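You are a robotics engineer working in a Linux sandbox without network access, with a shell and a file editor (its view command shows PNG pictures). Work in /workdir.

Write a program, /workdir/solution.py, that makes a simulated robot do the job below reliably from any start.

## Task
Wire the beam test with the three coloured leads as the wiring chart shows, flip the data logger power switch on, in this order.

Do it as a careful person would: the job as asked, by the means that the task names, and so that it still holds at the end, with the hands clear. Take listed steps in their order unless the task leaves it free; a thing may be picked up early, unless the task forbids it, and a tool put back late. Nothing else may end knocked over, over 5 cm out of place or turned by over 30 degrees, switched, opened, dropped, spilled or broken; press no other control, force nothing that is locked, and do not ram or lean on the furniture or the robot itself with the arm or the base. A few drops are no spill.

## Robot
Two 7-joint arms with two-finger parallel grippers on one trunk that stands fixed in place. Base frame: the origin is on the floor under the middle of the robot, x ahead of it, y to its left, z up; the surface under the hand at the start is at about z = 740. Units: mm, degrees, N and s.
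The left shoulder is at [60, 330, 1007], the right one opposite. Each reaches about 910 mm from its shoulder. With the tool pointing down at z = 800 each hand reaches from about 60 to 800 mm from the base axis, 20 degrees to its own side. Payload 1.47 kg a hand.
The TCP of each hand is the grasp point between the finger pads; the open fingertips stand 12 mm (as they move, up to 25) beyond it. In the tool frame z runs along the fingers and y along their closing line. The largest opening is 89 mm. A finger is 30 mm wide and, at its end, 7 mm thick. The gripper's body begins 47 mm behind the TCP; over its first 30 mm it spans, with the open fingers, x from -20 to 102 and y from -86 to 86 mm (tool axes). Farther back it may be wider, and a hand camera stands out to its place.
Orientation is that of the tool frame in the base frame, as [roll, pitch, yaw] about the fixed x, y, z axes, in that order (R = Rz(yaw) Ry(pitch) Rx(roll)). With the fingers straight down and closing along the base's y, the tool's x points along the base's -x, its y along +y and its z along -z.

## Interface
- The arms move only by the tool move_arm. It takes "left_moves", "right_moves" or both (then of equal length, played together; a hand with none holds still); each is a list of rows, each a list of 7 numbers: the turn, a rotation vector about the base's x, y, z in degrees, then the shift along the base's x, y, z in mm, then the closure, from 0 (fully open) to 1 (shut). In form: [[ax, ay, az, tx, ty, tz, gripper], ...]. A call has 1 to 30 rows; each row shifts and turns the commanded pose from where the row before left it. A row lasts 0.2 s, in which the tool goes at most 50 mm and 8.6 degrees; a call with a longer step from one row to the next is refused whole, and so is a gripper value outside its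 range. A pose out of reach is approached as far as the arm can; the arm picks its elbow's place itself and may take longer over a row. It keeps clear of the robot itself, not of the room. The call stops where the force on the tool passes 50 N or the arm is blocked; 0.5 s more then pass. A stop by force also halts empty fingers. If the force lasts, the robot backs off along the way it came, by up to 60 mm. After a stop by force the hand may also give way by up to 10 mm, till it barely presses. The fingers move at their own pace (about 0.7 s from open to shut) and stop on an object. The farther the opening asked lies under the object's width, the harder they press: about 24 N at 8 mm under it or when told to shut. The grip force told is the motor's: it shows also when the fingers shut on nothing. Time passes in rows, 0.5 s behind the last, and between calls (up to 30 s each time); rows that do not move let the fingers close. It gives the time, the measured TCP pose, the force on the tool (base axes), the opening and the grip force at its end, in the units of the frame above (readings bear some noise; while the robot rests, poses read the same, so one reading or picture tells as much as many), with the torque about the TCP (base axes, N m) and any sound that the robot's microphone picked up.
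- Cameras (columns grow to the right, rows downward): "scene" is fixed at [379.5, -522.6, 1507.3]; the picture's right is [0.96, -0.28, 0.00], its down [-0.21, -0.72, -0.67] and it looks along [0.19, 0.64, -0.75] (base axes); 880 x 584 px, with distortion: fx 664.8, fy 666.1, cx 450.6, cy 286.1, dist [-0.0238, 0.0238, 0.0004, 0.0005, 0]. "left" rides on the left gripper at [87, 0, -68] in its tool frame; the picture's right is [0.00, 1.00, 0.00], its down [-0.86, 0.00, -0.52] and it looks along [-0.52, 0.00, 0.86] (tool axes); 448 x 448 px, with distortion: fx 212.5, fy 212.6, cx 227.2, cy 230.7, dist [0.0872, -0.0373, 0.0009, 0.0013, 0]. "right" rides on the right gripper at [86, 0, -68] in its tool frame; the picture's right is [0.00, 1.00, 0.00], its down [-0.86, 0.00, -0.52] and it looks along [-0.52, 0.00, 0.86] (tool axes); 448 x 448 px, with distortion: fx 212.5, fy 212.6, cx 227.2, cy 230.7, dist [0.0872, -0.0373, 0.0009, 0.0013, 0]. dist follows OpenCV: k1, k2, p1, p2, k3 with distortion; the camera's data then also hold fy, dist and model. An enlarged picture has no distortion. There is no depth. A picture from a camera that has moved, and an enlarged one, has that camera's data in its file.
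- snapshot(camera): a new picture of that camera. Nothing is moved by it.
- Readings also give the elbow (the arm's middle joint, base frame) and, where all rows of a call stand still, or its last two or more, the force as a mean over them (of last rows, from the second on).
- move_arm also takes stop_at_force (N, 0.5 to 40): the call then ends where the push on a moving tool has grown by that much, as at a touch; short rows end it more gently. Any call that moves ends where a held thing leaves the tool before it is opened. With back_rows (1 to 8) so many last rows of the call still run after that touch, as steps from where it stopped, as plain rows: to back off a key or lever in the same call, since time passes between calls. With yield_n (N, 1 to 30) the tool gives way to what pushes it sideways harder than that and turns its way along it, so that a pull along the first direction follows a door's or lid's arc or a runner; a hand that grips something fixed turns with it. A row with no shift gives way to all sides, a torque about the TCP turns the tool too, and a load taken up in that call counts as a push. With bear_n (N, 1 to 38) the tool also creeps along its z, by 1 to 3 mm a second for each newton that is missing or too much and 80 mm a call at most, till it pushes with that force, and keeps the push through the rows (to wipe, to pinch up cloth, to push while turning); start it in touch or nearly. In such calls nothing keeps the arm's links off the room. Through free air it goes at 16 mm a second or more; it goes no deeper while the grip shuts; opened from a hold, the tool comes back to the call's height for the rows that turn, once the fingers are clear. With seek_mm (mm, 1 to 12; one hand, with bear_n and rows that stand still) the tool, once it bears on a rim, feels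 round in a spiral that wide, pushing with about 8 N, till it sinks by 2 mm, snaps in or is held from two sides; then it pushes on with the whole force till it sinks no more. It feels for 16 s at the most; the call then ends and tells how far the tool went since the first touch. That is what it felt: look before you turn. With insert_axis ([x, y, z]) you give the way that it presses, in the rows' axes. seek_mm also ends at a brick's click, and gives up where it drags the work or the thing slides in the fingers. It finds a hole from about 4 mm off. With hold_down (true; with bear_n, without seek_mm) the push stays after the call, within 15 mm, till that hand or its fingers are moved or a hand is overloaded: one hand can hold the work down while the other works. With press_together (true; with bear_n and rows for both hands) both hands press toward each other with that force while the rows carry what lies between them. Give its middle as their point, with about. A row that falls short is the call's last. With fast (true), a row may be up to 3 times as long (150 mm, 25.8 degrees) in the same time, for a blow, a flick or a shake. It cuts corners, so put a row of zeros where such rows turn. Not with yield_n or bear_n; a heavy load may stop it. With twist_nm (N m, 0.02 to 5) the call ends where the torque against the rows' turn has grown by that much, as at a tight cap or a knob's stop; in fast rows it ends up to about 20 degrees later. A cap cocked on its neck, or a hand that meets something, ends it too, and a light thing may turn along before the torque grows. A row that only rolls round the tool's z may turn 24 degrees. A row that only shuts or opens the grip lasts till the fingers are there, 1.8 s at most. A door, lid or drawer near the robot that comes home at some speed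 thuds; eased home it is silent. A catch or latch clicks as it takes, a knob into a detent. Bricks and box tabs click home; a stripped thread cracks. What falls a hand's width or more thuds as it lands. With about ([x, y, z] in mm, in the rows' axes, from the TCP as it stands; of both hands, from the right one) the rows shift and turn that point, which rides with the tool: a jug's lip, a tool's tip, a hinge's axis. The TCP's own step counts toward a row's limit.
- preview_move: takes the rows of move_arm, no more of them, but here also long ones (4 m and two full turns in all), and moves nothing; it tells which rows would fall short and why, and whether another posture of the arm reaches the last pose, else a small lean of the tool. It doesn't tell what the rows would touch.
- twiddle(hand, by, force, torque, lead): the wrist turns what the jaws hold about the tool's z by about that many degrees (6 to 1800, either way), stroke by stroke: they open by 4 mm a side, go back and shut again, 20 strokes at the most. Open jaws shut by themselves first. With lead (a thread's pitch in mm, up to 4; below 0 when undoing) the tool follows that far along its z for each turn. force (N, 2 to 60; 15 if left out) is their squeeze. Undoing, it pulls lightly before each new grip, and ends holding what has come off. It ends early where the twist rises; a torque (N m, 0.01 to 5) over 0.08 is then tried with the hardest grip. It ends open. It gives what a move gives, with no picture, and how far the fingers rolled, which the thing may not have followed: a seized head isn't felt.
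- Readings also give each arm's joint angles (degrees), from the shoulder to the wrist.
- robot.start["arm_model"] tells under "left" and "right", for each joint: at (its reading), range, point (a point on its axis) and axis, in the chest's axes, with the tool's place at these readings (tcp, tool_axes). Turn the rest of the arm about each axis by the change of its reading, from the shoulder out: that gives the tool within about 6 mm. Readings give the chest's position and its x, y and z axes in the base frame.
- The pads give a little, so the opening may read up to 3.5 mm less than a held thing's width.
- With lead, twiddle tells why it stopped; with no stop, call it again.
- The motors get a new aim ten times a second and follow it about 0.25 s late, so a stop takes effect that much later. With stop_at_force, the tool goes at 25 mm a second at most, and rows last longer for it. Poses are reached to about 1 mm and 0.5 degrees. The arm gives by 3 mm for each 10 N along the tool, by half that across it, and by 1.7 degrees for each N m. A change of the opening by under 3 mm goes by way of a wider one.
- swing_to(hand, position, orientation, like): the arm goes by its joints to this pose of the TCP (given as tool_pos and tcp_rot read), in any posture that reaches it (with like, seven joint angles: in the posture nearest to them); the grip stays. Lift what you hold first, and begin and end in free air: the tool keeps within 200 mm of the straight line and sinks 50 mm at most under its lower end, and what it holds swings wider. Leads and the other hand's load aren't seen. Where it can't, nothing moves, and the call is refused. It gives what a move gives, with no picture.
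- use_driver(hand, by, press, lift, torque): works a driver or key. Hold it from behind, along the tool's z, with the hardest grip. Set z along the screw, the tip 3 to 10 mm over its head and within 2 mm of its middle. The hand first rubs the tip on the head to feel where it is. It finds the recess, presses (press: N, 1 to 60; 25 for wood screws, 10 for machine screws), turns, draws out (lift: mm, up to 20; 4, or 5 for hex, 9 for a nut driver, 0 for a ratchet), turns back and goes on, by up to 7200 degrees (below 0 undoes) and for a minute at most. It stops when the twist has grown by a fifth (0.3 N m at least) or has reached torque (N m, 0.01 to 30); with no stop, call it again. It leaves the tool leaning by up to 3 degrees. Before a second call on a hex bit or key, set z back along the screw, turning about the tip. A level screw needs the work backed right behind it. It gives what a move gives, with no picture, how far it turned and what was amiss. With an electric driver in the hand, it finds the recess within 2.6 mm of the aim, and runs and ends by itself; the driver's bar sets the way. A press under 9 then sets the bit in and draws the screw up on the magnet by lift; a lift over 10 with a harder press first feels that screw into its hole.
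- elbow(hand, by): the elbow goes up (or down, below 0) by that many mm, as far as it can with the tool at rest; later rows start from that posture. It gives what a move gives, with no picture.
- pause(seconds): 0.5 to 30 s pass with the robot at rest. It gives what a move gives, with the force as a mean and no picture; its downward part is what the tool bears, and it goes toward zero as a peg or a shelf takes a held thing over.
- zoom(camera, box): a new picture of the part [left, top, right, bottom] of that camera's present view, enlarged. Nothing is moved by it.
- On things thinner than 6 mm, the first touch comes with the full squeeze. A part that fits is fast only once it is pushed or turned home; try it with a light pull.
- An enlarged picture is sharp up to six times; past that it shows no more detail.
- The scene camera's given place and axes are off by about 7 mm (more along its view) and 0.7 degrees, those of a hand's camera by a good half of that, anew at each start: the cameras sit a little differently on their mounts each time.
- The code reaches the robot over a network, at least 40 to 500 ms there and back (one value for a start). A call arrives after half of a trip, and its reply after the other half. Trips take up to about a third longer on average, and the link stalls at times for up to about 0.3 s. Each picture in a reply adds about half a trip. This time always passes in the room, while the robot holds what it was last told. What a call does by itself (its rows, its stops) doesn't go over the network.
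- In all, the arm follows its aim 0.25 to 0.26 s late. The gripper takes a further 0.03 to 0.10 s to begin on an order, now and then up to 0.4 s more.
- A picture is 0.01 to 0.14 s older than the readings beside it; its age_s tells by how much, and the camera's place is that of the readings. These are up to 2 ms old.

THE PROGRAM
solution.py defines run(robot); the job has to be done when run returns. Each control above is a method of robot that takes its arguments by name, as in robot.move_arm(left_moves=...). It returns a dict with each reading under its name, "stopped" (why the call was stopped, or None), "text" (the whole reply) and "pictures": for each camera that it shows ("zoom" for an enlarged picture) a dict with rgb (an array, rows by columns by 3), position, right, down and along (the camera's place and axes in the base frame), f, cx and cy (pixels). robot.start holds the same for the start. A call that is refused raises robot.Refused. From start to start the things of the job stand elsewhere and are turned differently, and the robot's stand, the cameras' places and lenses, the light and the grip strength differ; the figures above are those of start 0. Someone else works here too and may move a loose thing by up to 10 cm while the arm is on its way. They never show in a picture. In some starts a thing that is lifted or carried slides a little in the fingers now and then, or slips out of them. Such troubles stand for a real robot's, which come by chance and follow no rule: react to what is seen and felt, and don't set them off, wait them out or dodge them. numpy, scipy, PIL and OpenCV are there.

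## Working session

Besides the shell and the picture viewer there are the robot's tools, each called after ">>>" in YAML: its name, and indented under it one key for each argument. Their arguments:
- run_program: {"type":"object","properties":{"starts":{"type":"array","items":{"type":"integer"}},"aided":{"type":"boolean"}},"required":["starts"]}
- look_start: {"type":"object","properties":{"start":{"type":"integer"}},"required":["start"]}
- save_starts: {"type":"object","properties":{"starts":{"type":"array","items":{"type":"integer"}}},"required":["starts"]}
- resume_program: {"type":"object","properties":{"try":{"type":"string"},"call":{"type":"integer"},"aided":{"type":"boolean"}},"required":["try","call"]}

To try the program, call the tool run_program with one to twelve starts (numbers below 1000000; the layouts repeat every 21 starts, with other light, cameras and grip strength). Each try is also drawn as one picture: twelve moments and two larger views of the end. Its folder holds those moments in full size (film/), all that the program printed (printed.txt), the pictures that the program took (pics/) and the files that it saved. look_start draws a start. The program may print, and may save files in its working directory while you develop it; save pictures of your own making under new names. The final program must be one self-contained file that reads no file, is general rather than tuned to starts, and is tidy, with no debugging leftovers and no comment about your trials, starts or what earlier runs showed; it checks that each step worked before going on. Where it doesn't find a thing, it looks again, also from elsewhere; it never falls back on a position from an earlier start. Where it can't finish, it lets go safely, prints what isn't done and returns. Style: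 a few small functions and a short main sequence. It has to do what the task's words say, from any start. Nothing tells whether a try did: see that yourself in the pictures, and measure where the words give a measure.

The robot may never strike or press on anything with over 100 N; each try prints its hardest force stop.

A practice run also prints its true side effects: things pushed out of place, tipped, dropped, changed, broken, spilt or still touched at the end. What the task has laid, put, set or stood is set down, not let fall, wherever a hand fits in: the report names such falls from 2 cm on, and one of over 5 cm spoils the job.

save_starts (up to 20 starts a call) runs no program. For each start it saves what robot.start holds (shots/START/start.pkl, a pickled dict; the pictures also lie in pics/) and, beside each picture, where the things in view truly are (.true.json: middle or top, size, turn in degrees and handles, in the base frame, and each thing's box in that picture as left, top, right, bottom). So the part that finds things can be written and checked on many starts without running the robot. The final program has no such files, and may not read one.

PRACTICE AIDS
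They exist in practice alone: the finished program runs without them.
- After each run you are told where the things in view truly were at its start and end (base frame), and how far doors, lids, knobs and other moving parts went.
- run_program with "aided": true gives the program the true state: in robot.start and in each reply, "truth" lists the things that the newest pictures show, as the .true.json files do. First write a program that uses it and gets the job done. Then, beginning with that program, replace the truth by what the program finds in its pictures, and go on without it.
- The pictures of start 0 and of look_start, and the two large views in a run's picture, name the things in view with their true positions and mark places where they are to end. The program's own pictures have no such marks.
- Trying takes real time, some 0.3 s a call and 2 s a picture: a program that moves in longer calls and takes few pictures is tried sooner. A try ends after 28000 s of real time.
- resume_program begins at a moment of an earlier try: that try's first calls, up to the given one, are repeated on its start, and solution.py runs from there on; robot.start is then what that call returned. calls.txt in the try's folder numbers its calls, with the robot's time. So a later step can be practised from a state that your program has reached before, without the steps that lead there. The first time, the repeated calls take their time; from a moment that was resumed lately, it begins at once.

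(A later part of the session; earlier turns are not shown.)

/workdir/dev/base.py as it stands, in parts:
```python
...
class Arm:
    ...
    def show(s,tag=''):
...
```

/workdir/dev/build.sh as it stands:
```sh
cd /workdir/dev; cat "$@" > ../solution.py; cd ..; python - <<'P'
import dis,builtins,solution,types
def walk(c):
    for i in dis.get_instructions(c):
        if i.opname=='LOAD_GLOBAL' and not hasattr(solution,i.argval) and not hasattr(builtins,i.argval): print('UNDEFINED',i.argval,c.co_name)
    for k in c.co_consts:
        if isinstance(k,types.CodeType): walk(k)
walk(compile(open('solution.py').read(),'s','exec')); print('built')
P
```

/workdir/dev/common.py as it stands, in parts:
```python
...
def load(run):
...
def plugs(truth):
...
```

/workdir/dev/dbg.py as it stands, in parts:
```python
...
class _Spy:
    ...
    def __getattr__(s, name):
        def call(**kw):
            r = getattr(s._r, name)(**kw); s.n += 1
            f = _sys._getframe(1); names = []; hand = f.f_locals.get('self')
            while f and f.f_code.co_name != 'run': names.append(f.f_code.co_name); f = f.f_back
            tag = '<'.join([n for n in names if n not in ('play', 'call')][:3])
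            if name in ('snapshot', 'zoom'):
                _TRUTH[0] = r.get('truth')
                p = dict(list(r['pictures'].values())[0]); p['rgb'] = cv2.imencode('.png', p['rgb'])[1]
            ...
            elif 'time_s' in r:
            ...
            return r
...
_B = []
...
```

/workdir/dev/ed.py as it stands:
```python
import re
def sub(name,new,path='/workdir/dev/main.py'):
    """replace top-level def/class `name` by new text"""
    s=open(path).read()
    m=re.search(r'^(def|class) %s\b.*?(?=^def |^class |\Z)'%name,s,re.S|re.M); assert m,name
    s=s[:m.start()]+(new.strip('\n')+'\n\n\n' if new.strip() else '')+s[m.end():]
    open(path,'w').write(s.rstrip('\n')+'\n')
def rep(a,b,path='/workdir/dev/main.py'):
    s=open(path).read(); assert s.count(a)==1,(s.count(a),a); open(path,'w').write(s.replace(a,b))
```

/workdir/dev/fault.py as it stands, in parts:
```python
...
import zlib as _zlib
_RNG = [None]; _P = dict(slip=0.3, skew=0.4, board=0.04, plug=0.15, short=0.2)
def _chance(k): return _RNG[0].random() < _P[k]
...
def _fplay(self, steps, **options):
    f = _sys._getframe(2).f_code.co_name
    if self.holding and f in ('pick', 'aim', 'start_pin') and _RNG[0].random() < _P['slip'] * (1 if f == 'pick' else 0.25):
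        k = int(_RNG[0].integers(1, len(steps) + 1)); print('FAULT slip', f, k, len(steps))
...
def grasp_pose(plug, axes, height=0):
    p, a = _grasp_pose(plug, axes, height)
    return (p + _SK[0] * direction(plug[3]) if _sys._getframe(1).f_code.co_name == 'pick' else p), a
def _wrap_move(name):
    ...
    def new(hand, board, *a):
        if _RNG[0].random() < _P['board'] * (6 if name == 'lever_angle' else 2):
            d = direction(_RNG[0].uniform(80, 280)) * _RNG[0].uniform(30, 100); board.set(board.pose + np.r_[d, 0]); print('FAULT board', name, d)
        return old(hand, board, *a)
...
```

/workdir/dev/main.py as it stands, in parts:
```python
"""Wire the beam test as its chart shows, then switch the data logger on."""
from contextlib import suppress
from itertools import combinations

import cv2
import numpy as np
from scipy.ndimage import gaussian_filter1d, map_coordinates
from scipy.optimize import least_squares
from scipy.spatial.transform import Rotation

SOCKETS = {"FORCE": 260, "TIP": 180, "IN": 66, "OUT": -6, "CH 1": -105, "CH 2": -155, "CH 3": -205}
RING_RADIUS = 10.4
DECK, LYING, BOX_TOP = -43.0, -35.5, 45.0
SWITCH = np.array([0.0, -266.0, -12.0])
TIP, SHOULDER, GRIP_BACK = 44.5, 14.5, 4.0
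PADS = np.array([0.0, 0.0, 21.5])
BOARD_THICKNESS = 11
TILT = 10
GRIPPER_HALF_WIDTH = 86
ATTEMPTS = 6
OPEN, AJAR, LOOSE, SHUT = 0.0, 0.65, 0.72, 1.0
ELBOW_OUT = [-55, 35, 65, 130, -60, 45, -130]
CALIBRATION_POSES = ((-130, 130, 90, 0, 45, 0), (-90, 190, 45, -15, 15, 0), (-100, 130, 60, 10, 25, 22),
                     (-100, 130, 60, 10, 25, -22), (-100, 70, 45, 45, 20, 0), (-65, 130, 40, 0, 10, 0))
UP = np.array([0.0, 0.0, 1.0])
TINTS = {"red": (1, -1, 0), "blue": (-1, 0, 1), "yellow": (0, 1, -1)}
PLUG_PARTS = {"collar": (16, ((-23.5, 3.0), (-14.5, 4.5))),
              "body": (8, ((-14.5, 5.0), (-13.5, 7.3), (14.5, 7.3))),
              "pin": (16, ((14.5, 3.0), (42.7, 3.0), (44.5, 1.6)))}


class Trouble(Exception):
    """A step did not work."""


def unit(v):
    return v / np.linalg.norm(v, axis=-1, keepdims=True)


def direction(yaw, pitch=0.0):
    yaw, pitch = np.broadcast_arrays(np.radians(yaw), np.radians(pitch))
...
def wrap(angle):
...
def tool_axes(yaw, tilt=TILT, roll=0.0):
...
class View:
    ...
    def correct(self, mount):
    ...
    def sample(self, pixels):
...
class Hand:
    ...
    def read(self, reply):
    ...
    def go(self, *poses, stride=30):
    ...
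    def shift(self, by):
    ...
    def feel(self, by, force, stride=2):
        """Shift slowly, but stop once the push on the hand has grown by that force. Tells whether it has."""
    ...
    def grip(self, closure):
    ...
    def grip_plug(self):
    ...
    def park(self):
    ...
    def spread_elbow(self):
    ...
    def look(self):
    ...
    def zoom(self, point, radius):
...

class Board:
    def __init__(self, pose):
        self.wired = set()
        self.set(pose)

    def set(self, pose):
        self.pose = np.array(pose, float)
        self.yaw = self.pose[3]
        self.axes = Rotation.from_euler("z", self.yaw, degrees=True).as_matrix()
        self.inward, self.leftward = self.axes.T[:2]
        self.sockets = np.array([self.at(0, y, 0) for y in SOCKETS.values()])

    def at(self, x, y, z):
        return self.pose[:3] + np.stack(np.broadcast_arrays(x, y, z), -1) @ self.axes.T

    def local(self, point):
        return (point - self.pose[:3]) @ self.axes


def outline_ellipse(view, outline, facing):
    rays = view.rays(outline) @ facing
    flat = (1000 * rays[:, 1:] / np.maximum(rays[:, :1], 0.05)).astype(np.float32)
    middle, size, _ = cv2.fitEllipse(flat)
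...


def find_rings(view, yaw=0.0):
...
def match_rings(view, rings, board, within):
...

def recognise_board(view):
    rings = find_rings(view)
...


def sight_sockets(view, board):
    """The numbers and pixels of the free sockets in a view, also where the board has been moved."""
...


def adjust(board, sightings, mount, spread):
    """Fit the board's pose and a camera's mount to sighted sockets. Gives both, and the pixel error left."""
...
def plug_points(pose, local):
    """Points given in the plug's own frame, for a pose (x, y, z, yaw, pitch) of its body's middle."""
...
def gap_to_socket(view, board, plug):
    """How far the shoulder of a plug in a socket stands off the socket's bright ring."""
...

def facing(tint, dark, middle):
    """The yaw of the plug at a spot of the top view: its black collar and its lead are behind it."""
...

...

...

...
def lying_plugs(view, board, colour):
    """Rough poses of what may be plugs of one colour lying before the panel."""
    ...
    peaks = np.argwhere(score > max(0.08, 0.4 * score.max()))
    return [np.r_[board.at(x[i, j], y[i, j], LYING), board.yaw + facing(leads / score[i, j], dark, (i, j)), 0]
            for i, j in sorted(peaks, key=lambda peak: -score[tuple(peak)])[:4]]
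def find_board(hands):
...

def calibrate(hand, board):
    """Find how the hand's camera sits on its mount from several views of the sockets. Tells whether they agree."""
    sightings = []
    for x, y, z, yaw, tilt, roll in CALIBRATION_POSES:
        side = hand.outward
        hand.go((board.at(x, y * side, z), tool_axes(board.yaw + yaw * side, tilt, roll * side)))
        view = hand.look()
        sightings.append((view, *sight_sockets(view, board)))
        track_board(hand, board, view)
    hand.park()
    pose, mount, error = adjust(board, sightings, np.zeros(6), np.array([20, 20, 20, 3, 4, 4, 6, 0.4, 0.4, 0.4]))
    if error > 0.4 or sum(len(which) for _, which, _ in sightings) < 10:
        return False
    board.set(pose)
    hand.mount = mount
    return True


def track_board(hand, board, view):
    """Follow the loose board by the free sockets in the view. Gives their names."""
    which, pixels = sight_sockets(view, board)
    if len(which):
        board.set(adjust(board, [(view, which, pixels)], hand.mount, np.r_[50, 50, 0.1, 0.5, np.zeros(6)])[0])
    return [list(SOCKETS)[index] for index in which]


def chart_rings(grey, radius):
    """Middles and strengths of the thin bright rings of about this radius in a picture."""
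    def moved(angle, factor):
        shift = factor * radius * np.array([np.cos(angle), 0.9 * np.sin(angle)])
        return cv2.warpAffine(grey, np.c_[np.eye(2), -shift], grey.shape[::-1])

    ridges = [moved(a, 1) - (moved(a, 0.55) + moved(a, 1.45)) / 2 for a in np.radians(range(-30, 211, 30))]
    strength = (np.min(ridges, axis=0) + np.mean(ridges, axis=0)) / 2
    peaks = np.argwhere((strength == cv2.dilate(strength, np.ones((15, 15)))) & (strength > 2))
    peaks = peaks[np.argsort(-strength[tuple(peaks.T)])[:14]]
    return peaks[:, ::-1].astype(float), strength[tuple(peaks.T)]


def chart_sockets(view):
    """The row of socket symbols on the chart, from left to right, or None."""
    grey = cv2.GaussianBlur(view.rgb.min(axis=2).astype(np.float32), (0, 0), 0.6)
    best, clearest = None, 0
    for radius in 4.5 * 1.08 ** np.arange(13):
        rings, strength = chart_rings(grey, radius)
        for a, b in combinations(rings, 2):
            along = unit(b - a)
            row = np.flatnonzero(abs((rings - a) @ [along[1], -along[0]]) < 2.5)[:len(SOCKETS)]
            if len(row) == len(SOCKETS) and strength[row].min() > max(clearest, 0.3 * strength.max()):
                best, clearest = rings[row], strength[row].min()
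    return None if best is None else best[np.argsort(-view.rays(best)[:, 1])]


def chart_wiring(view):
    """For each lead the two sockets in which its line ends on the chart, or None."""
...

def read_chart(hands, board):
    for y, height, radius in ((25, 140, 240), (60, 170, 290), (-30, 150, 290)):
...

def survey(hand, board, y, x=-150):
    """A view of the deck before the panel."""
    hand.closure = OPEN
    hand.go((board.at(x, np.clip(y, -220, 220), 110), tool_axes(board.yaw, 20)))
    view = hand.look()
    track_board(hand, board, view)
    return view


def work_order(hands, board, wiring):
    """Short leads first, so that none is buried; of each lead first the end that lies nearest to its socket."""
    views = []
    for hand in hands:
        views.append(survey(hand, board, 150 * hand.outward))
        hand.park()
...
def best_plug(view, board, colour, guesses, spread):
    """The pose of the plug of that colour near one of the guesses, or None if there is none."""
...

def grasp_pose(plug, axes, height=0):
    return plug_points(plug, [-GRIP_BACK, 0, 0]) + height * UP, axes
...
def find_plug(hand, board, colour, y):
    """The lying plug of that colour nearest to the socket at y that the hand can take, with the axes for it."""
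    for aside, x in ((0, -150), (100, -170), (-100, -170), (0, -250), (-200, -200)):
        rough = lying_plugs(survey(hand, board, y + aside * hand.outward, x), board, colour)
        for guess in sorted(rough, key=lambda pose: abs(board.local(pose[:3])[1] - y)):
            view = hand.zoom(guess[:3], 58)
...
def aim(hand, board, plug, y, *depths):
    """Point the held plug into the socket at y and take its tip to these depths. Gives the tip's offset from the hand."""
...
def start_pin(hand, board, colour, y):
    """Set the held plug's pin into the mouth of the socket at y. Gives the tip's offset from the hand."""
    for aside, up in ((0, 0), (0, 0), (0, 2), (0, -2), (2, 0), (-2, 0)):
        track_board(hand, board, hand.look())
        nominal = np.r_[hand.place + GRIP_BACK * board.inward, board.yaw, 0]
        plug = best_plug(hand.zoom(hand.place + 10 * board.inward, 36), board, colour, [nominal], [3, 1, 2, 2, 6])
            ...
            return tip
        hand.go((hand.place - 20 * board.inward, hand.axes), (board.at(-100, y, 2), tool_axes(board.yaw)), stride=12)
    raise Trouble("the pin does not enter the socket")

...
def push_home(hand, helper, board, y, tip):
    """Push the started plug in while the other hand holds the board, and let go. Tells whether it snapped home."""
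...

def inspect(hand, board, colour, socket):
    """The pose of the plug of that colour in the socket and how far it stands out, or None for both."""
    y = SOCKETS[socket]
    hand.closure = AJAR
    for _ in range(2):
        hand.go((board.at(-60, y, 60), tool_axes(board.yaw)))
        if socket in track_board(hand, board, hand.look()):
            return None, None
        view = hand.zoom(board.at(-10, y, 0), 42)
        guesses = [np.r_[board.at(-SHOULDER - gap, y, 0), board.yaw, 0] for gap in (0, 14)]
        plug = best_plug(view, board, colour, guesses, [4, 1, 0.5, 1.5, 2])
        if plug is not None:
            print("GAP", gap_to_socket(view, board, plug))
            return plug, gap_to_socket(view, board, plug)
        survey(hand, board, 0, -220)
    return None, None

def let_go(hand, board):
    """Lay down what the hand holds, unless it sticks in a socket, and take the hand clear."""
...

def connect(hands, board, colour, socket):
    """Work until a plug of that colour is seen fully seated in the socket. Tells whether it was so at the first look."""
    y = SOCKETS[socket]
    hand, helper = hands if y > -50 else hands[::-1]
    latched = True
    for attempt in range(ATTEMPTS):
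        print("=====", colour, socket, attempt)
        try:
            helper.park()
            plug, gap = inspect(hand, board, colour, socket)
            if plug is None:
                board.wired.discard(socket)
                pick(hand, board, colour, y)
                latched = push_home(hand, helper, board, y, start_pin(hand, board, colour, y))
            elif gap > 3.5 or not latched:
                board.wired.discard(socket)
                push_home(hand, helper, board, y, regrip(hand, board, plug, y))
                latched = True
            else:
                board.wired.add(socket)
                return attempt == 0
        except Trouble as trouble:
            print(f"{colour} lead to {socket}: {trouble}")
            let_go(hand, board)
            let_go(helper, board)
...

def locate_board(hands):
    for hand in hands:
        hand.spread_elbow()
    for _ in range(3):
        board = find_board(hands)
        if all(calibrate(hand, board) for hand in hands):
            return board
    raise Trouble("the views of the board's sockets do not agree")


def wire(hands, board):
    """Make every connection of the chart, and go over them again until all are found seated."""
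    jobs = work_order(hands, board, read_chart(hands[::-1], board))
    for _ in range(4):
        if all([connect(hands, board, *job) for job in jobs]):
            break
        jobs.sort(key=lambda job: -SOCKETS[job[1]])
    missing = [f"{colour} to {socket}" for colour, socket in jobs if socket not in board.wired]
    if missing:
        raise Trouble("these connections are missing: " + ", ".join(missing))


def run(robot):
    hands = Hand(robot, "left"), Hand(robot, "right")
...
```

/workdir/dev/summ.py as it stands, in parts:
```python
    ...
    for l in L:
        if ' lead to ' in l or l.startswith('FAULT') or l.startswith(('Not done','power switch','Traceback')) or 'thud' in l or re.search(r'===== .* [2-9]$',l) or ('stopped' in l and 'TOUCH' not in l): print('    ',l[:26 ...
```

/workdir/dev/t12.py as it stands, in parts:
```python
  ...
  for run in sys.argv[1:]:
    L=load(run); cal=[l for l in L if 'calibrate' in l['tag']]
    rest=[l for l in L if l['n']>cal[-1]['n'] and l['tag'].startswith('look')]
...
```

View /tmp/m.png

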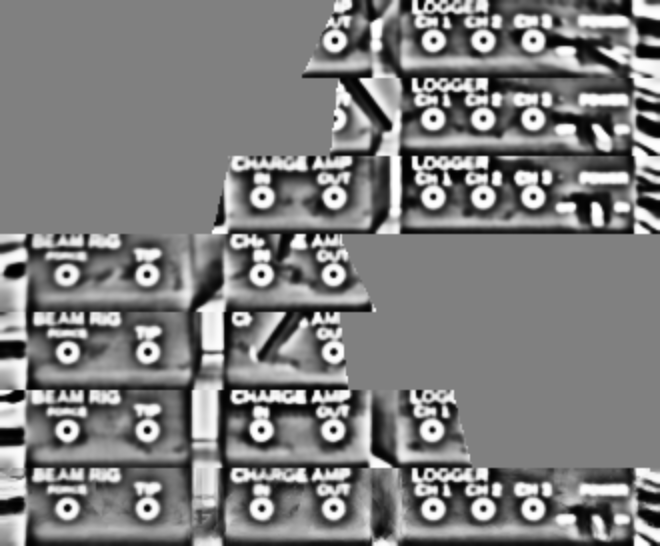

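```bash
cd /workdir/dev && cp main.py main_v3.py; grep -h "^TOUCH" ../runs/01[235]*/printed.txt | tr -d '[]' | awk '{print int($4)}' | sort -n | uniq -c | tr '\n' ';'; echo; cat > t13.py <<'E'
from common import *
L={l['n']:l for l in load('015_start8017')}
for n in (190,201,243):
    l=L[n]; B=l['B']; y=-6
    g=[np.r_[B.at(-M.SHOULDER-gap,y,-sag),B.yaw,pitch] for gap,sag,pitch in ((0,0,0),(14,0,0),(22,11,16))]
    M.best_plug(l['view'],B,'blue',g,[4,1,0.5,1.5,2]); print([p for c,p in plugs(l['truth']) if c=='blue'][0])
E
python t13.py; grep -n "FIT\|DEPTH\|GAP\|=====\|FAULT\|lead to" ../runs/015_start7013/printed.txt | tail -62 | head -42 | cut -c1-150
```

```text
     21 -37;    130 -36;     14 -35;      4 -34;      7 -33;      6 -32;      4 -31;      2 -29;      2 -28;      3 -27;
FIT blue [-36.   -6.7 -10.7] [663.4   8.6 784.    0.7  13. ] [0.1 0.3 0.3 0.4 0.6 0.6]
[662.9   9.5 783.3  -3.   15. ]
FIT blue [-37.1  -6.7 -11.1] [662.3   7.8 783.7   1.3  14.1] [0.1 0.3 0.3 0.4 0.6 0.5]
[664.    8.5 781.8  -3.   18. ]
FIT blue [-37.9  -6.8 -10.6] [662.1   8.  784.1   1.4  13.8] [0.1 0.2 0.3 0.4 0.5 0.5]
[663.    8.5 781.9  -3.   17. ]
1036:FAULT slip start_pin 9 14
1043:yellow lead to CH 1: the plug slipped out of the fingers
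1049:===== yellow CH 1 3
1057:FIT yellow [-56.7  -1.7 -36.5] [658.8 -36.5 758.5  -4.1  -0.4] [0.43 0.43 0.34 0.34 0.39 0.4  0.3  0.32]
1058:FAULT plug [-16.16  10.27   0.  ]
1061:FIT yellow [-59.7  -2.6 -33.5] [655.7 -37.3 761.5  -4.3  -0.8] [0.24 0.51]
1071:FIT yellow [ -96.3 -103.     1. ] [ 614.7 -136.2  796.     4.     0.7] [0.37 0.41]
1075:DEPTH [   0.4 -105.6   -0.3]
1080:FIT yellow [ -98.1 -103.8   -0.1] [ 613.2 -137.2  794.9    3.4    2.2] [0.41 0.4 ]
1083:FAULT slip start_pin 1 10
1090:yellow lead to CH 1: the plug slipped out of the fingers
1096:===== yellow CH 1 4
1104:FIT yellow [ -42.1 -103.9  -35.2] [ 669.7 -139.1  759.7  -34.8    0.6] [0.53 0.52 0.39 0.4  0.48 0.51 0.33 0.37]
1107:FIT yellow [ -48.8 -103.7  -29.4] [ 663.  -138.6  765.6  -33.7   -0.2] [0.54 0.55]
1113:FAULT slip pick 1 11
1120:yellow lead to CH 1: the plug slipped out of the fingers
1126:===== yellow CH 1 5
1134:FIT yellow [ -42.9 -103.4  -35.7] [ 669.  -138.2  759.3  -36.1    0.8] [0.52 0.52 0.4  0.4  0.48 0.51 0.35 0.37]
1135:FAULT plug [-20.75 -37.67   0.  ]
1138:FIT yellow [ -66.3 -144.6  -37.6] [ 644.2 -178.6  757.4  -40.9   -0.3] [0.12 0.11]
1139:yellow lead to CH 1: the plug is no longer where it lay
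1145:===== blue CH 2 0
1150:FIT blue [ -18.  -154.6    3.3] [ 691.7 -190.8  798.3   -2.2   -7.2] [0.59 0.62 0.6  0.6 ]
1151:GAP 1.25
1152:===== yellow FORCE 0
1157:FIT yellow [-17.5 259.6   3. ] [706.8 223.1 798.   -1.5  -2.8] [0.55 0.58 0.26 0.59]
1158:GAP 0.5
1159:===== red TIP 0
1163:FIT red [-16.  179.8   1.6] [705.5 143.4 796.6  -2.   -2.2] [0.62 0.63 0.62 0.63]
1164:GAP 0.0
1165:===== red IN 0
1170:FIT red [-14.9  66.2  -0.1] [704.3  29.3 794.9  -1.5  -1.6] [0.56 0.55 0.55 0.55]
1171:GAP -0.25
1172:===== blue OUT 0
1177:FIT blue [-15.7  -6.1   1.1] [700.6 -42.6 796.   -1.8  -2.8] [0.66 0.67 0.67 0.67]
1178:GAP -0.25
1179:===== yellow CH 1 0
1184:FAULT board pick [-6.68 60.75  0.  ]
1189:FIT yellow [ -47.9 -103.9  -31.1] [ 664.3 -138.9  763.9  -35.1    0.6] [0.51 0.52 0.41 0.42 0.44 0.49 0.34 0.38]
1192:FIT yellow [ -50.3 -102.7  -28.6] [ 661.9 -137.6  766.3  -34.9   -0.4] [0.55 0.55]
1202:FIT yellow [ -95.8 -104.5    3.4] [ 615.5 -137.6  798.3   -2.2    1. ] [0.49 0.48]
1205:FAULT slip start_pin 8 9
```

```bash
cd /workdir/dev && cat > /tmp/e.py <<'E'
import sys; sys.path.insert(0,'/workdir/dev')
from ed import *
sub('sight_sockets','')
sub('Board','''
class Board:
    """The board's frame (x into the panel, y to the left, z up; origin on the row of sockets) and its panel's look."""

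    def __init__(self, pose):
        self.pattern = None
        self.set(pose)

    def set(self, pose):
        """Take a new pose: x, y, z, yaw."""
        self.pose = np.array(pose, float)
        self.yaw = self.pose[3]
        self.axes = Rotation.from_euler("z", self.yaw, degrees=True).as_matrix()
        self.inward, self.leftward = self.axes.T[:2]
        self.sockets = self.at(0, list(SOCKETS.values()), 0)

    def at(self, x, y, z):
        return self.pose[:3] + np.stack(np.broadcast_arrays(x, y, z), -1) @ self.axes.T

    def local(self, point):
        return (point - self.pose[:3]) @ self.axes
''')
sub('calibrate','''
def calibrate(hand, board):
    """Find how the hand's camera sits on its mount from several views of the sockets. Gives the views."""
    sightings = []
    for x, y, z, yaw, tilt, roll in CALIBRATION_POSES:
        side = hand.outward
        hand.go((board.at(x, y * side, z), tool_axes(board.yaw + yaw * side, tilt, roll * side)))
        view = hand.look()
        sightings.append((view, *match_rings(view, find_rings(view, board.yaw), board, 15)))
        track_board(hand, board, view)
    hand.park()
    if sum(len(which) for _, which, _ in sightings) < 10:
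        raise Trouble("too few of the board's sockets were seen")
    pose, mount, error = adjust(board, sightings, np.zeros(6), np.array([20, 20, 20, 3, 4, 4, 6, 0.4, 0.4, 0.4]))
    if error > 0.4:
        raise Trouble("the views of the board's sockets do not agree")
    board.set(pose)
    hand.mount = mount
    return [view.correct(mount) for view, _, _ in sightings]
''')
sub('track_board','''
def track_board(hand, board, view):
    """Follow small slips of the loose board by the free sockets in the view. Gives their names."""
    which, pixels = match_rings(view, find_rings(view, board.yaw), board, 15)
    if len(which):
        board.set(adjust(board, [(view, which, pixels)], hand.mount, np.r_[50, 50, 0.1, 0.5, np.zeros(6)])[0])
    return [list(SOCKETS)[index] for index in which]


def panel_pattern(view, board, margin=0):
    """The fine light and dark pattern on the panel's plane, 2 mm a pixel; 0 where it is out of view."""
    z, y = np.mgrid[-36:42:2, -HALF_PANEL - margin:HALF_PANEL + margin:2]
    pixels = view.pixels(board.at(0, y, z))
    grey = np.log(view.sample(pixels)[..., 1] + 15)
    shown = ((pixels > 0) & (pixels < len(view.rgb) - 1)).all(axis=2)
    detail = cv2.GaussianBlur(grey, (0, 0), 1) - cv2.GaussianBlur(grey, (0, 0), 4)
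    return np.tanh(detail / 0.2) * cv2.erode(shown.astype(np.uint8), np.ones((9, 9)))


def likeness(view, board, pose):
    """How well the view shows the panel's known pattern with the board at that pose (up to 1)."""
    seen = panel_pattern(view, Board(pose))
    return (seen * board.pattern).sum() / ((board.pattern[seen != 0] ** 2).sum() + 100)


def search_panel(view, board):
    """The board's pose, near its last one, at which the view best shows the panel's known pattern."""
    near = board
    for turns, shifts in ((range(-24, 25, 4), range(-120, 121, 6)), (np.arange(-3, 3.5, 0.5), range(-8, 9))):
        trials = [Board([*near.at(x, 0, 0), near.yaw + turn]) for turn in turns for x in shifts]
        scores = np.array([cv2.matchTemplate(panel_pattern(view, trial, 130), board.pattern, cv2.TM_CCORR)[0]
                           for trial in trials])
        best, column = np.unravel_index(scores.argmax(), scores.shape)
        near = Board([*trials[best].at(0, 2 * column - 130, 0), trials[best].yaw])
    return near.pose
''')
sub('survey','''
def survey(hand, board, y, x=-150):
    """A wide view of the deck and the panel near y, with the free sockets in it. Finds a moved board again."""
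    hand.closure = OPEN
    for back in (0, 0, 70, 0):
        hand.go((board.at(x - back, np.clip(y, back - 220, 220 - back), 110), tool_axes(board.yaw, 20)))
        view = hand.look()
        if likeness(view, board, board.pose) > 0.45:
            break
        pose = search_panel(view, board)
        if likeness(view, board, pose) > 0.45:
            board.set(pose)
    return view, track_board(hand, board, view)
''')
rep("views.append(survey(hand, board, 150 * hand.outward))","views.append(survey(hand, board, 150 * hand.outward)[0])")
rep("""        rough = lying_plugs(survey(hand, board, y + aside * hand.outward, x), board, colour)
""","""        rough = lying_plugs(survey(hand, board, y + aside * hand.outward, x)[0], board, colour)
""")
sub('locate_board','''
def locate_board(hands):
    """Find the board, calibrate both hand cameras on it and learn its panel's pattern."""
    for hand in hands:
        hand.spread_elbow()
    for _ in range(3):
        try:
            board = find_board(hands)
            views = [view for hand in hands for view in calibrate(hand, board)]
            patterns = np.ma.masked_equal([panel_pattern(view, board) for view in views], 0)
            board.pattern = np.ma.median(patterns, axis=0).filled(0).astype(np.float32)
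            return board
        except Trouble as trouble:
            print(f"board: {trouble}")
            for hand in hands:
                hand.park()
    raise Trouble("the board could not be located")
''')
rep("BOARD_THICKNESS = 11","BOARD_THICKNESS, HALF_PANEL = 11, 310")
E
python /tmp/e.py; cat > t14.py <<'E'
from common import *
import io,contextlib
rng=np.random.default_rng(0)
for d in sorted(glob.glob('/workdir/runs/01[35]*')):
    run=d.split('/')[-1]
    if run in('015_start8017','015_start6011'): continue
    L=load(run); cal=[l for l in L if 'calibrate' in l['tag']]
    rest=[l for l in L if l['n']>cal[-1]['n'] and l['tag'].startswith('look')]
    B=M.Board(rest[0]['board']); mounts={l['side']:l['mount'] for l in rest}
    B.pattern=np.ma.median(np.ma.masked_equal([M.panel_pattern(l['view'].correct(mounts[l['side']]),B) for l in cal],0),axis=0).filled(0).astype(np.float32)
    nxt={l['n']:L[min(i+1,len(L)-1)]['board'] for i,l in enumerate(L)}
    S=[l for l in rest if 'survey' in l['tag']]; P=[l for l in rest if 'start_pin' in l['tag']]
    like=[M.likeness(l['view'],B,nxt[l['n']]) for l in S]; res=[]; wr=[]
    for l in S[:8]:
        true=nxt[l['n']]; B.set(true+np.r_[M.direction(rng.uniform(0,360))*rng.uniform(15,100),rng.uniform(-12,12)*(rng.random()<.5)])
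        wr.append(M.likeness(l['view'],B,B.pose))
        p=M.search_panel(l['view'],B); res.append([M.likeness(l['view'],B,p),*abs(p-true)[[0,1,3]]])
    print(run,'survey min %.2f wrong max %.2f'%(min(like),max(wr)),'found min %.2f'%np.min(res,0)[0],'err',np.max(res,0)[1:],'pin min %.2f'%min(M.likeness(l['view'],B,nxt[l['n']]) for l in P),flush=True)
E
timeout 570 python t14.py
```

```text
013_start10 survey min 0.67 wrong max 0.04 found min 0.66 err [0.8 1.5 0.2] pin min 0.28
013_start11 survey min 0.66 wrong max 0.05 found min 0.70 err [0.5 1.6 0.3] pin min 0.26
013_start13 survey min 0.73 wrong max 0.13 found min 0.72 err [1.3 1.2 0.5] pin min 0.34
013_start14 survey min 0.67 wrong max 0.05 found min 0.69 err [1.2 1.1 0.3] pin min 0.23
013_start16 survey min 0.67 wrong max 0.06 found min 0.66 err [1.  1.5 0.5] pin min 0.33
013_start17 survey min 0.71 wrong max 0.04 found min 0.72 err [1.6 0.9 0.5] pin min 0.31
013_start19 survey min 0.67 wrong max 0.10 found min 0.66 err [1.4 1.1 0.5] pin min 0.21
013_start21 survey min 0.67 wrong max 0.11 found min 0.69 err [1.7 1.6 0.3] pin min 0.29
013_start42 survey min 0.69 wrong max 0.01 found min 0.71 err [2.1 1.6 0.5] pin min 0.17
013_start5 survey min 0.70 wrong max 0.10 found min 0.70 err [1.2 1.3 0.4] pin min 0.36
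013_start7 survey min 0.71 wrong max 0.11 found min 0.70 err [0.7 0.8 0.5] pin min 0.29
013_start8 survey min 0.69 wrong max 0.14 found min 0.70 err [1.2 1.2 0.5] pin min 0.30
015_start1001 survey min 0.53 wrong max 0.15 found min 0.66 err [0.9 1.5 0.2] pin min 0.20
015_start2002 survey min 0.54 wrong max 0.07 found min 0.70 err [2.7 2.6 0.7] pin min 0.17
015_start3003 survey min 0.63 wrong max 0.10 found min 0.62 err [0.7 1.  0.3] pin min 0.29
015_start4005 survey min 0.61 wrong max 0.07 found min 0.70 err [1.5 1.6 0.2] pin min 0.28
015_start5007 survey min 0.46 wrong max 0.11 found min 0.70 err [1.3 1.  0.2] pin min 0.18
015_start7013 survey min 0.22 wrong max 0.07 found min 0.72 err [1.7 1.1 0.6] pin min 0.16
```

```bash
cd /workdir/dev && cat > /tmp/e.py <<'E'
import sys,re; sys.path.insert(0,'/workdir/dev')
from ed import *
P='/workdir/dev/main.py'
s=open(P).read()
s=re.sub(r'^ *print\("(ADJUST|FIT|TOUCH|DEPTH|GAP|LEVER|=====)".*\n','',s,flags=re.M)
head='''"""Wire the beam test as its chart shows, then switch the data logger on.

Lengths are in mm, angles in degrees, forces in N. Everything is found with the two hand cameras.
A plug's pose is (x, y, z, yaw, pitch): the middle of its body and the way its pin points.
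"""
from contextlib import suppress
from itertools import combinations

import cv2
import numpy as np
from scipy.ndimage import gaussian_filter1d, map_coordinates
from scipy.optimize import least_squares
from scipy.spatial.transform import Rotation

# The board's build, in its own frame (see Board).
SOCKETS = {"FORCE": 260, "TIP": 180, "IN": 66, "OUT": -6, "CH 1": -105, "CH 2": -155, "CH 3": -205}
SWITCH = np.array([0.0, -266.0, -12.0])
DECK, LYING, BOX_TOP = -43.0, -35.5, 45.0  # heights of the deck, a lying plug's axis and the boxes
RING_RADIUS, BOARD_THICKNESS, HALF_PANEL = 10.4, 11, 310

# A plug's build, along its axis from its body's middle. Each part has so many sides and a profile of (x, radius).
TIP, SHOULDER, GRIP_BACK = 44.5, 14.5, 4.0
PLUG_PARTS = {"collar": (16, ((-23.5, 3.0), (-14.5, 4.5))),
              "body": (8, ((-14.5, 5.0), (-13.5, 7.3), (14.5, 7.3))),
              "pin": (16, ((14.5, 3.0), (42.7, 3.0), (44.5, 1.6)))}
TINTS = {"red": (1, -1, 0), "blue": (-1, 0, 1), "yellow": (0, 1, -1)}  # weights of log red, green and blue

# The hands.
PADS = np.array([0.0, 0.0, 21.5])  # from the TCP to the nearly shut fingertips
GRIPPER_HALF_WIDTH = 86
TILT = 10  # the fingers lean this far toward the panel, which keeps the gripper's body off the boxes
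OPEN, WIDE, AJAR, LOOSE, SHUT = 0.0, 0.35, 0.65, 0.72, 1.0
ELBOW_OUT = [-55, 35, 65, 130, -60, 45, -130]
CALIBRATION_POSES = ((-130, 130, 90, 0, 45, 0), (-90, 190, 45, -15, 15, 0), (-100, 130, 60, 10, 25, 22),
                     (-100, 130, 60, 10, 25, -22), (-100, 70, 45, 45, 20, 0), (-65, 130, 40, 0, 10, 0))

ATTEMPTS, ROUNDS = 6, 4
UP = np.array([0.0, 0.0, 1.0])


'''
s=head+s[s.index('class Trouble'):]
s=re.sub(r'\n\n\n\n+','\n\n\n',s)
open(P,'w').write(s)
def doc(sig,text):
    s=open(P).read()
    m=re.findall(r'^( *)((?:def|class) %s\b.*:)\n(?! *""")'%sig,s,re.M); assert len(m)==1,(sig,m)
    ind,line=m[0]
    open(P,'w').write(s.replace(ind+line+'\n',f'{ind}{line}\n{ind}    """{text}"""\n'+('\n' if line.startswith('class') else '')))
doc('tool_axes','Tool axes with the fingers down, leaning by the tilt toward the direction of that yaw.')
doc('View','A picture with its camera\'s geometry.')
doc('correct','Apply the camera\'s true seat on its mount: a shift and a turn in its own axes.')
doc('go','Move through poses, each a place and tool axes, and come to rest.')
doc('zoom','An enlarged view of what lies within that radius of the point.')
doc('outline_ellipse','Middle and radius of an outline on an upright plane at unit distance, and whether it is round.')
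doc('find_rings','Rough places of the bright rings with a dark hole in a view: the free sockets.')
doc('match_rings','The numbers of the sockets that lie within so many mm of a ring\'s line of sight, and those rings\' pixels.')
doc('recognise_board','The board whose row of sockets explains most rings in the view, or None.')
doc('find_board','Look for the board from several places with either hand.')
doc('read_chart','For each lead\'s colour the two sockets that the chart behind the board joins with it.')
doc('grasp_pose','The hand\'s pose at that height over its hold on a plug.')
rep("def facing(tint, dark, middle)","def plug_yaw(tint, dark, middle)"); rep("board.yaw + facing(leads","board.yaw + plug_yaw(leads")
sub('pick','''
def straddle(hand, plug, axes):
    """Lower the fingers on both sides of a lying plug. What they land on too early is swept aside."""
    for _ in range(3):
        hand.go(grasp_pose(plug, axes, 18), stride=15)
        if hand.closure != AJAR:
            hand.grip(AJAR)
        hand.feel(grasp_pose(plug, axes, -5)[0] - hand.place, 3)
        if hand.place[2] < plug[2] + 6:
            return
        hand.grip(WIDE)
    raise Trouble("something beside the plug is in the fingers' way")


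def pick(hand, board, colour, y):
    """Take a lying plug and carry it before the socket at y."""
    first, axes = find_plug(hand, board, colour, y)
    hand.closure = AJAR
    hand.go(grasp_pose(first, axes, 100), grasp_pose(first, axes, 55))
    plug = best_plug(hand.zoom(first[:3], 52), board, colour, [first], [3, 3, 2, 4, 2])
    if plug is None:
        raise Trouble("the plug is no longer where it lay")
    straddle(hand, plug, Rotation.from_euler("z", plug[3] - first[3], degrees=True).as_matrix() @ axes)
    hand.shift(1.5 * UP)
    hand.grip_plug()
    halfway = board.at(-105, (board.local(hand.place)[1] + y) / 2, 4)
    half_turned = tool_axes(board.yaw + wrap(plug[3] - board.yaw) / 2)
    hand.go((hand.place + 38 * UP, hand.axes), (halfway, half_turned), before_socket(board, y), stride=15)


def before_socket(board, y):
    return board.at(-100, y, 2), tool_axes(board.yaw)


def draw_back(hand, board, y):
    hand.go((hand.place - 20 * board.inward, hand.axes), before_socket(board, y), stride=12)
''')
rep("""        hand.go((hand.place - 20 * board.inward, hand.axes), (board.at(-100, y, 2), tool_axes(board.yaw)), stride=12)
""","""        draw_back(hand, board, y)
""")
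rep("""        track_board(hand, board, hand.look())
        nominal""","""        view = hand.look()
        if not track_board(hand, board, view) and likeness(view, board, board.pose) < 0.1:
            raise Trouble("the board is no longer where it stood")
        nominal""")
sub('regrip','''
def regrip(hand, board, colour, plug, y):
    """Take hold of a plug that is only partly in the socket at y. Gives the tip's offset from the hand."""
    axes = tool_axes(plug[3], TILT + plug[4] / 2)
    hand.closure = LOOSE
    hand.go(grasp_pose(plug, axes, 25), stride=15)
    hand.feel(grasp_pose(plug, axes, -2)[0] - hand.place, 4)
    hand.grip_plug()
    depth = board.local(plug_points(plug, [TIP, 0, 0]))[0]
    if depth > 11:
        return aim(hand, board, plug, y, depth)
    draw_back(hand, board, y)
    return start_pin(hand, board, colour, y)
''')
sub('inspect','''
def inspect(hand, board, colour, socket):
    """The pose of the plug of that colour in the socket and how far it stands out, or None for both."""
    y = SOCKETS[socket]
    if socket in survey(hand, board, y)[1]:
        return None, None
    hand.closure = AJAR
    hand.go((board.at(-60, y, 60), tool_axes(board.yaw)))
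    if socket in track_board(hand, board, hand.look()):
        return None, None
    view = hand.zoom(board.at(-10, y, 0), 42)
    guesses = [np.r_[board.at(-SHOULDER - gap, y, -sag), board.yaw, pitch]
               for gap, sag, pitch in ((0, 0, 0), (14, 0, 0), (22, 11, 16))]
    plug = best_plug(view, board, colour, guesses, [4, 1, 0.5, 1.5, 2])
    return (None, None) if plug is None else (plug, gap_to_socket(view, board, plug))
''')
sub('connect','''
def connect(hands, board, colour, socket):
    """Work until a plug of that colour is seen seated in the socket. Gives the number of goes, or None if it is not."""
    y = SOCKETS[socket]
    hand, helper = hands if y > -50 else hands[::-1]
    latched = True
    for attempt in range(ATTEMPTS):
        try:
            helper.park()
            plug, gap = inspect(hand, board, colour, socket)
            if plug is None:
                pick(hand, board, colour, y)
                latched = push_home(hand, helper, board, y, start_pin(hand, board, colour, y))
            elif gap > 3.5 or not latched:
                push_home(hand, helper, board, y, regrip(hand, board, colour, plug, y))
                latched = True
            else:
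                return attempt
        except Trouble as trouble:
            print(f"{colour} lead to {socket}: {trouble}")
            let_go(hand, board)
            let_go(helper, board)
    return None
''')
sub('wire','''
def wire(hands, board):
    """Make every connection of the chart, and go over them again until all are found seated."""
    jobs = work_order(hands, board, read_chart(hands[::-1], board))
    for _ in range(ROUNDS):
        goes = {job: connect(hands, board, *job) for job in jobs}
        if all(count == 0 for count in goes.values()):
            return
        jobs.sort(key=lambda job: -SOCKETS[job[1]])
    missing = [f"{colour} to {socket}" for (colour, socket), count in goes.items() if count is None]
    if missing:
        raise Trouble("these connections are missing: " + ", ".join(missing))
''')
rep("""    hand.closure = OPEN
    hand.go((board.at(*SWITCH + [-60""","""    survey(hand, board, SWITCH[1])
    hand.go((board.at(*SWITCH + [-60""")
E
python /tmp/e.py; cat >> dbg.py <<'E'
def _trace(name, show):
    old = globals()[name]
    def _t(*a):
        r = old(*a); print(*show(r, *a)); return r
    globals()[name] = _t
_trace('adjust', lambda r, b, s, *a: ('ADJUST', r[0], r[1], [len(x[1]) for x in s], 'rms %.2f' % r[2]))
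_Q = []; _fit_plug = fit_plug
def fit_plug(*a):
    r = _fit_plug(*a); _Q.append(r[1]); return r
def _qs(): q = np.round(_Q, 2); _Q.clear(); return q
_trace('best_plug', lambda r, v, b, c, *a: ('FIT', c, None if r is None else b.local(r[:3]).round(1), None if r is None else r.round(1), _qs()))
_trace('straddle', lambda r, h, p, a: ('TOUCH', _B[0].local(h.place).round(1), round(h.place[2] - p[2], 1)))
_trace('start_pin', lambda r, h, b, *a: ('DEPTH', b.local(h.place + r).round(1)))
_trace('draw_back', lambda *a: ('DRAWBACK',))
_trace('regrip', lambda *a: ('REGRIP',))
_trace('gap_to_socket', lambda r, *a: ('GAP', r))
_trace('lever_angle', lambda r, *a: ('LEVER', r))
_trace('likeness', lambda r, *a: ('LIKE %.2f' % r,))
_trace('search_panel', lambda r, *a: ('SEARCH', r))
_trace('connect', lambda r, h, b, c, s: ('=====', c, s, r))
E
sed -i "s/if n not in ('play', 'call')/if n not in ('play', 'call', '_t', '_fplay')/" dbg.py
cat > t15.py <<'E'
import re,glob,numpy as np
out=[]
for f in glob.glob('/workdir/runs/01[235]*/printed.txt'):
    last=None
    for l in open(f):
        n=[float(x) for x in re.findall(r'-?\d+\.?\d*',l)]
        if l.startswith('FIT'): last=n
        if l.startswith('TOUCH'): out.append((round(n[2]-last[2],1),n[2],last[2]))
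print(sorted(out)[-22:]); print(sorted(o[2] for o in out)[:8],sorted(o[2] for o in out)[-12:])
E
python t15.py
```

```text
[(-0.3, -36.5, -36.2), (-0.3, -35.4, -35.1), (-0.2, -36.3, -36.1), (-0.2, -34.5, -34.3), (-0.1, -36.2, -36.1), (-0.1, -33.7, -33.6), (0.2, -36.5, -36.7), (0.3, -34.4, -34.7), (1.0, -32.7, -33.7), (1.2, -33.6, -34.8), (1.5, -33.6, -35.1), (2.0, -33.2, -35.2), (2.5, -33.7, -36.2), (2.6, -33.2, -35.8), (3.6, -33.1, -36.7), (4.3, -31.3, -35.6), (5.5, -29.8, -35.3), (6.4, -28.3, -34.7), (7.2, -27.5, -34.7), (7.2, -27.3, -34.5), (7.3, -28.3, -35.6), (7.3, -27.5, -34.8)]
[-36.7, -36.7, -36.6, -36.3, -36.2, -36.2, -36.2, -36.2] [-31.3, -29.7, -29.4, -29.1, -29.0, -28.7, -28.6, -28.2, -27.8, -27.4, -26.9, -25.2]
```

```bash
cd /workdir/dev && cat > /tmp/e.py <<'E'
import sys,re; sys.path.insert(0,'/workdir/dev')
from ed import *
sub('straddle','''
def straddle(hand, plug, axes):
    """Lower the fingers on both sides of a lying plug. What they land on too early is swept aside."""
    for last_go in (False, False, True):
        hand.go(grasp_pose(plug, axes, 18), stride=15)
        if hand.closure != AJAR:
            hand.grip(AJAR)
        hand.feel(grasp_pose(plug, axes, -5)[0] - hand.place, 3)
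        if hand.place[2] < plug[2] + 5 or last_go:
            return
        hand.grip(WIDE)
''')
sub('inspect','''
def inspect(hand, board, colour, socket):
    """The pose of the plug of that colour in the socket and how far it stands out, or None for both."""
    y = SOCKETS[socket]
    for back, height in ((-150, 60), (-220, 68)):
        if socket in survey(hand, board, y, back)[1]:
            break
        hand.closure = AJAR
        hand.go((board.at(-60, y, height), tool_axes(board.yaw)))
        if socket in track_board(hand, board, hand.look()):
            break
        view = hand.zoom(board.at(-10, y, 0), 42)
        guesses = [np.r_[board.at(-SHOULDER - gap, y, -sag), board.yaw, pitch]
                   for gap, sag, pitch in ((0, 0, 0), (14, 0, 0), (22, 11, 16))]
        plug = best_plug(view, board, colour, guesses, [4, 1, 0.5, 1.5, 2])
        if plug is not None:
            return plug, gap_to_socket(view, board, plug)
    return None, None
''')
rep("_P = dict(slip=0.3, skew=0.4, board=0.04, plug=0.15, short=0.2)","_P = dict(slip=0.18, skew=0.25, board=0.04, plug=0.1, short=0.12)",'/workdir/dev/fault.py')
rep("d = direction(_RNG[0].uniform(80, 280)) * _RNG[0].uniform(30, 100); board.set(board.pose + np.r_[d, 0])","d = np.r_[direction(_RNG[0].uniform(0, 360)) * _RNG[0].uniform(10, 100), _RNG[0].uniform(-12, 12) * _RNG[0].integers(2)]; board.set(board.pose + d)",'/workdir/dev/fault.py')
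rep("f = _sys._getframe(2).f_code.co_name\n","f = _sys._getframe(2).f_code.co_name\n",'/workdir/dev/fault.py')
rep("f_code.co_name == 'pick' else p","f_code.co_name in ('pick', 'straddle') else p",'/workdir/dev/fault.py')
rep("r'===== .* [2-9]$'","r'===== .* ([2-9]|None)$|^REGRIP|^DRAWBACK|^SEARCH'",'/workdir/dev/summ.py')
E
python /tmp/e.py; bash build.sh main.py dbg.py fault.py
```

```text
built
```

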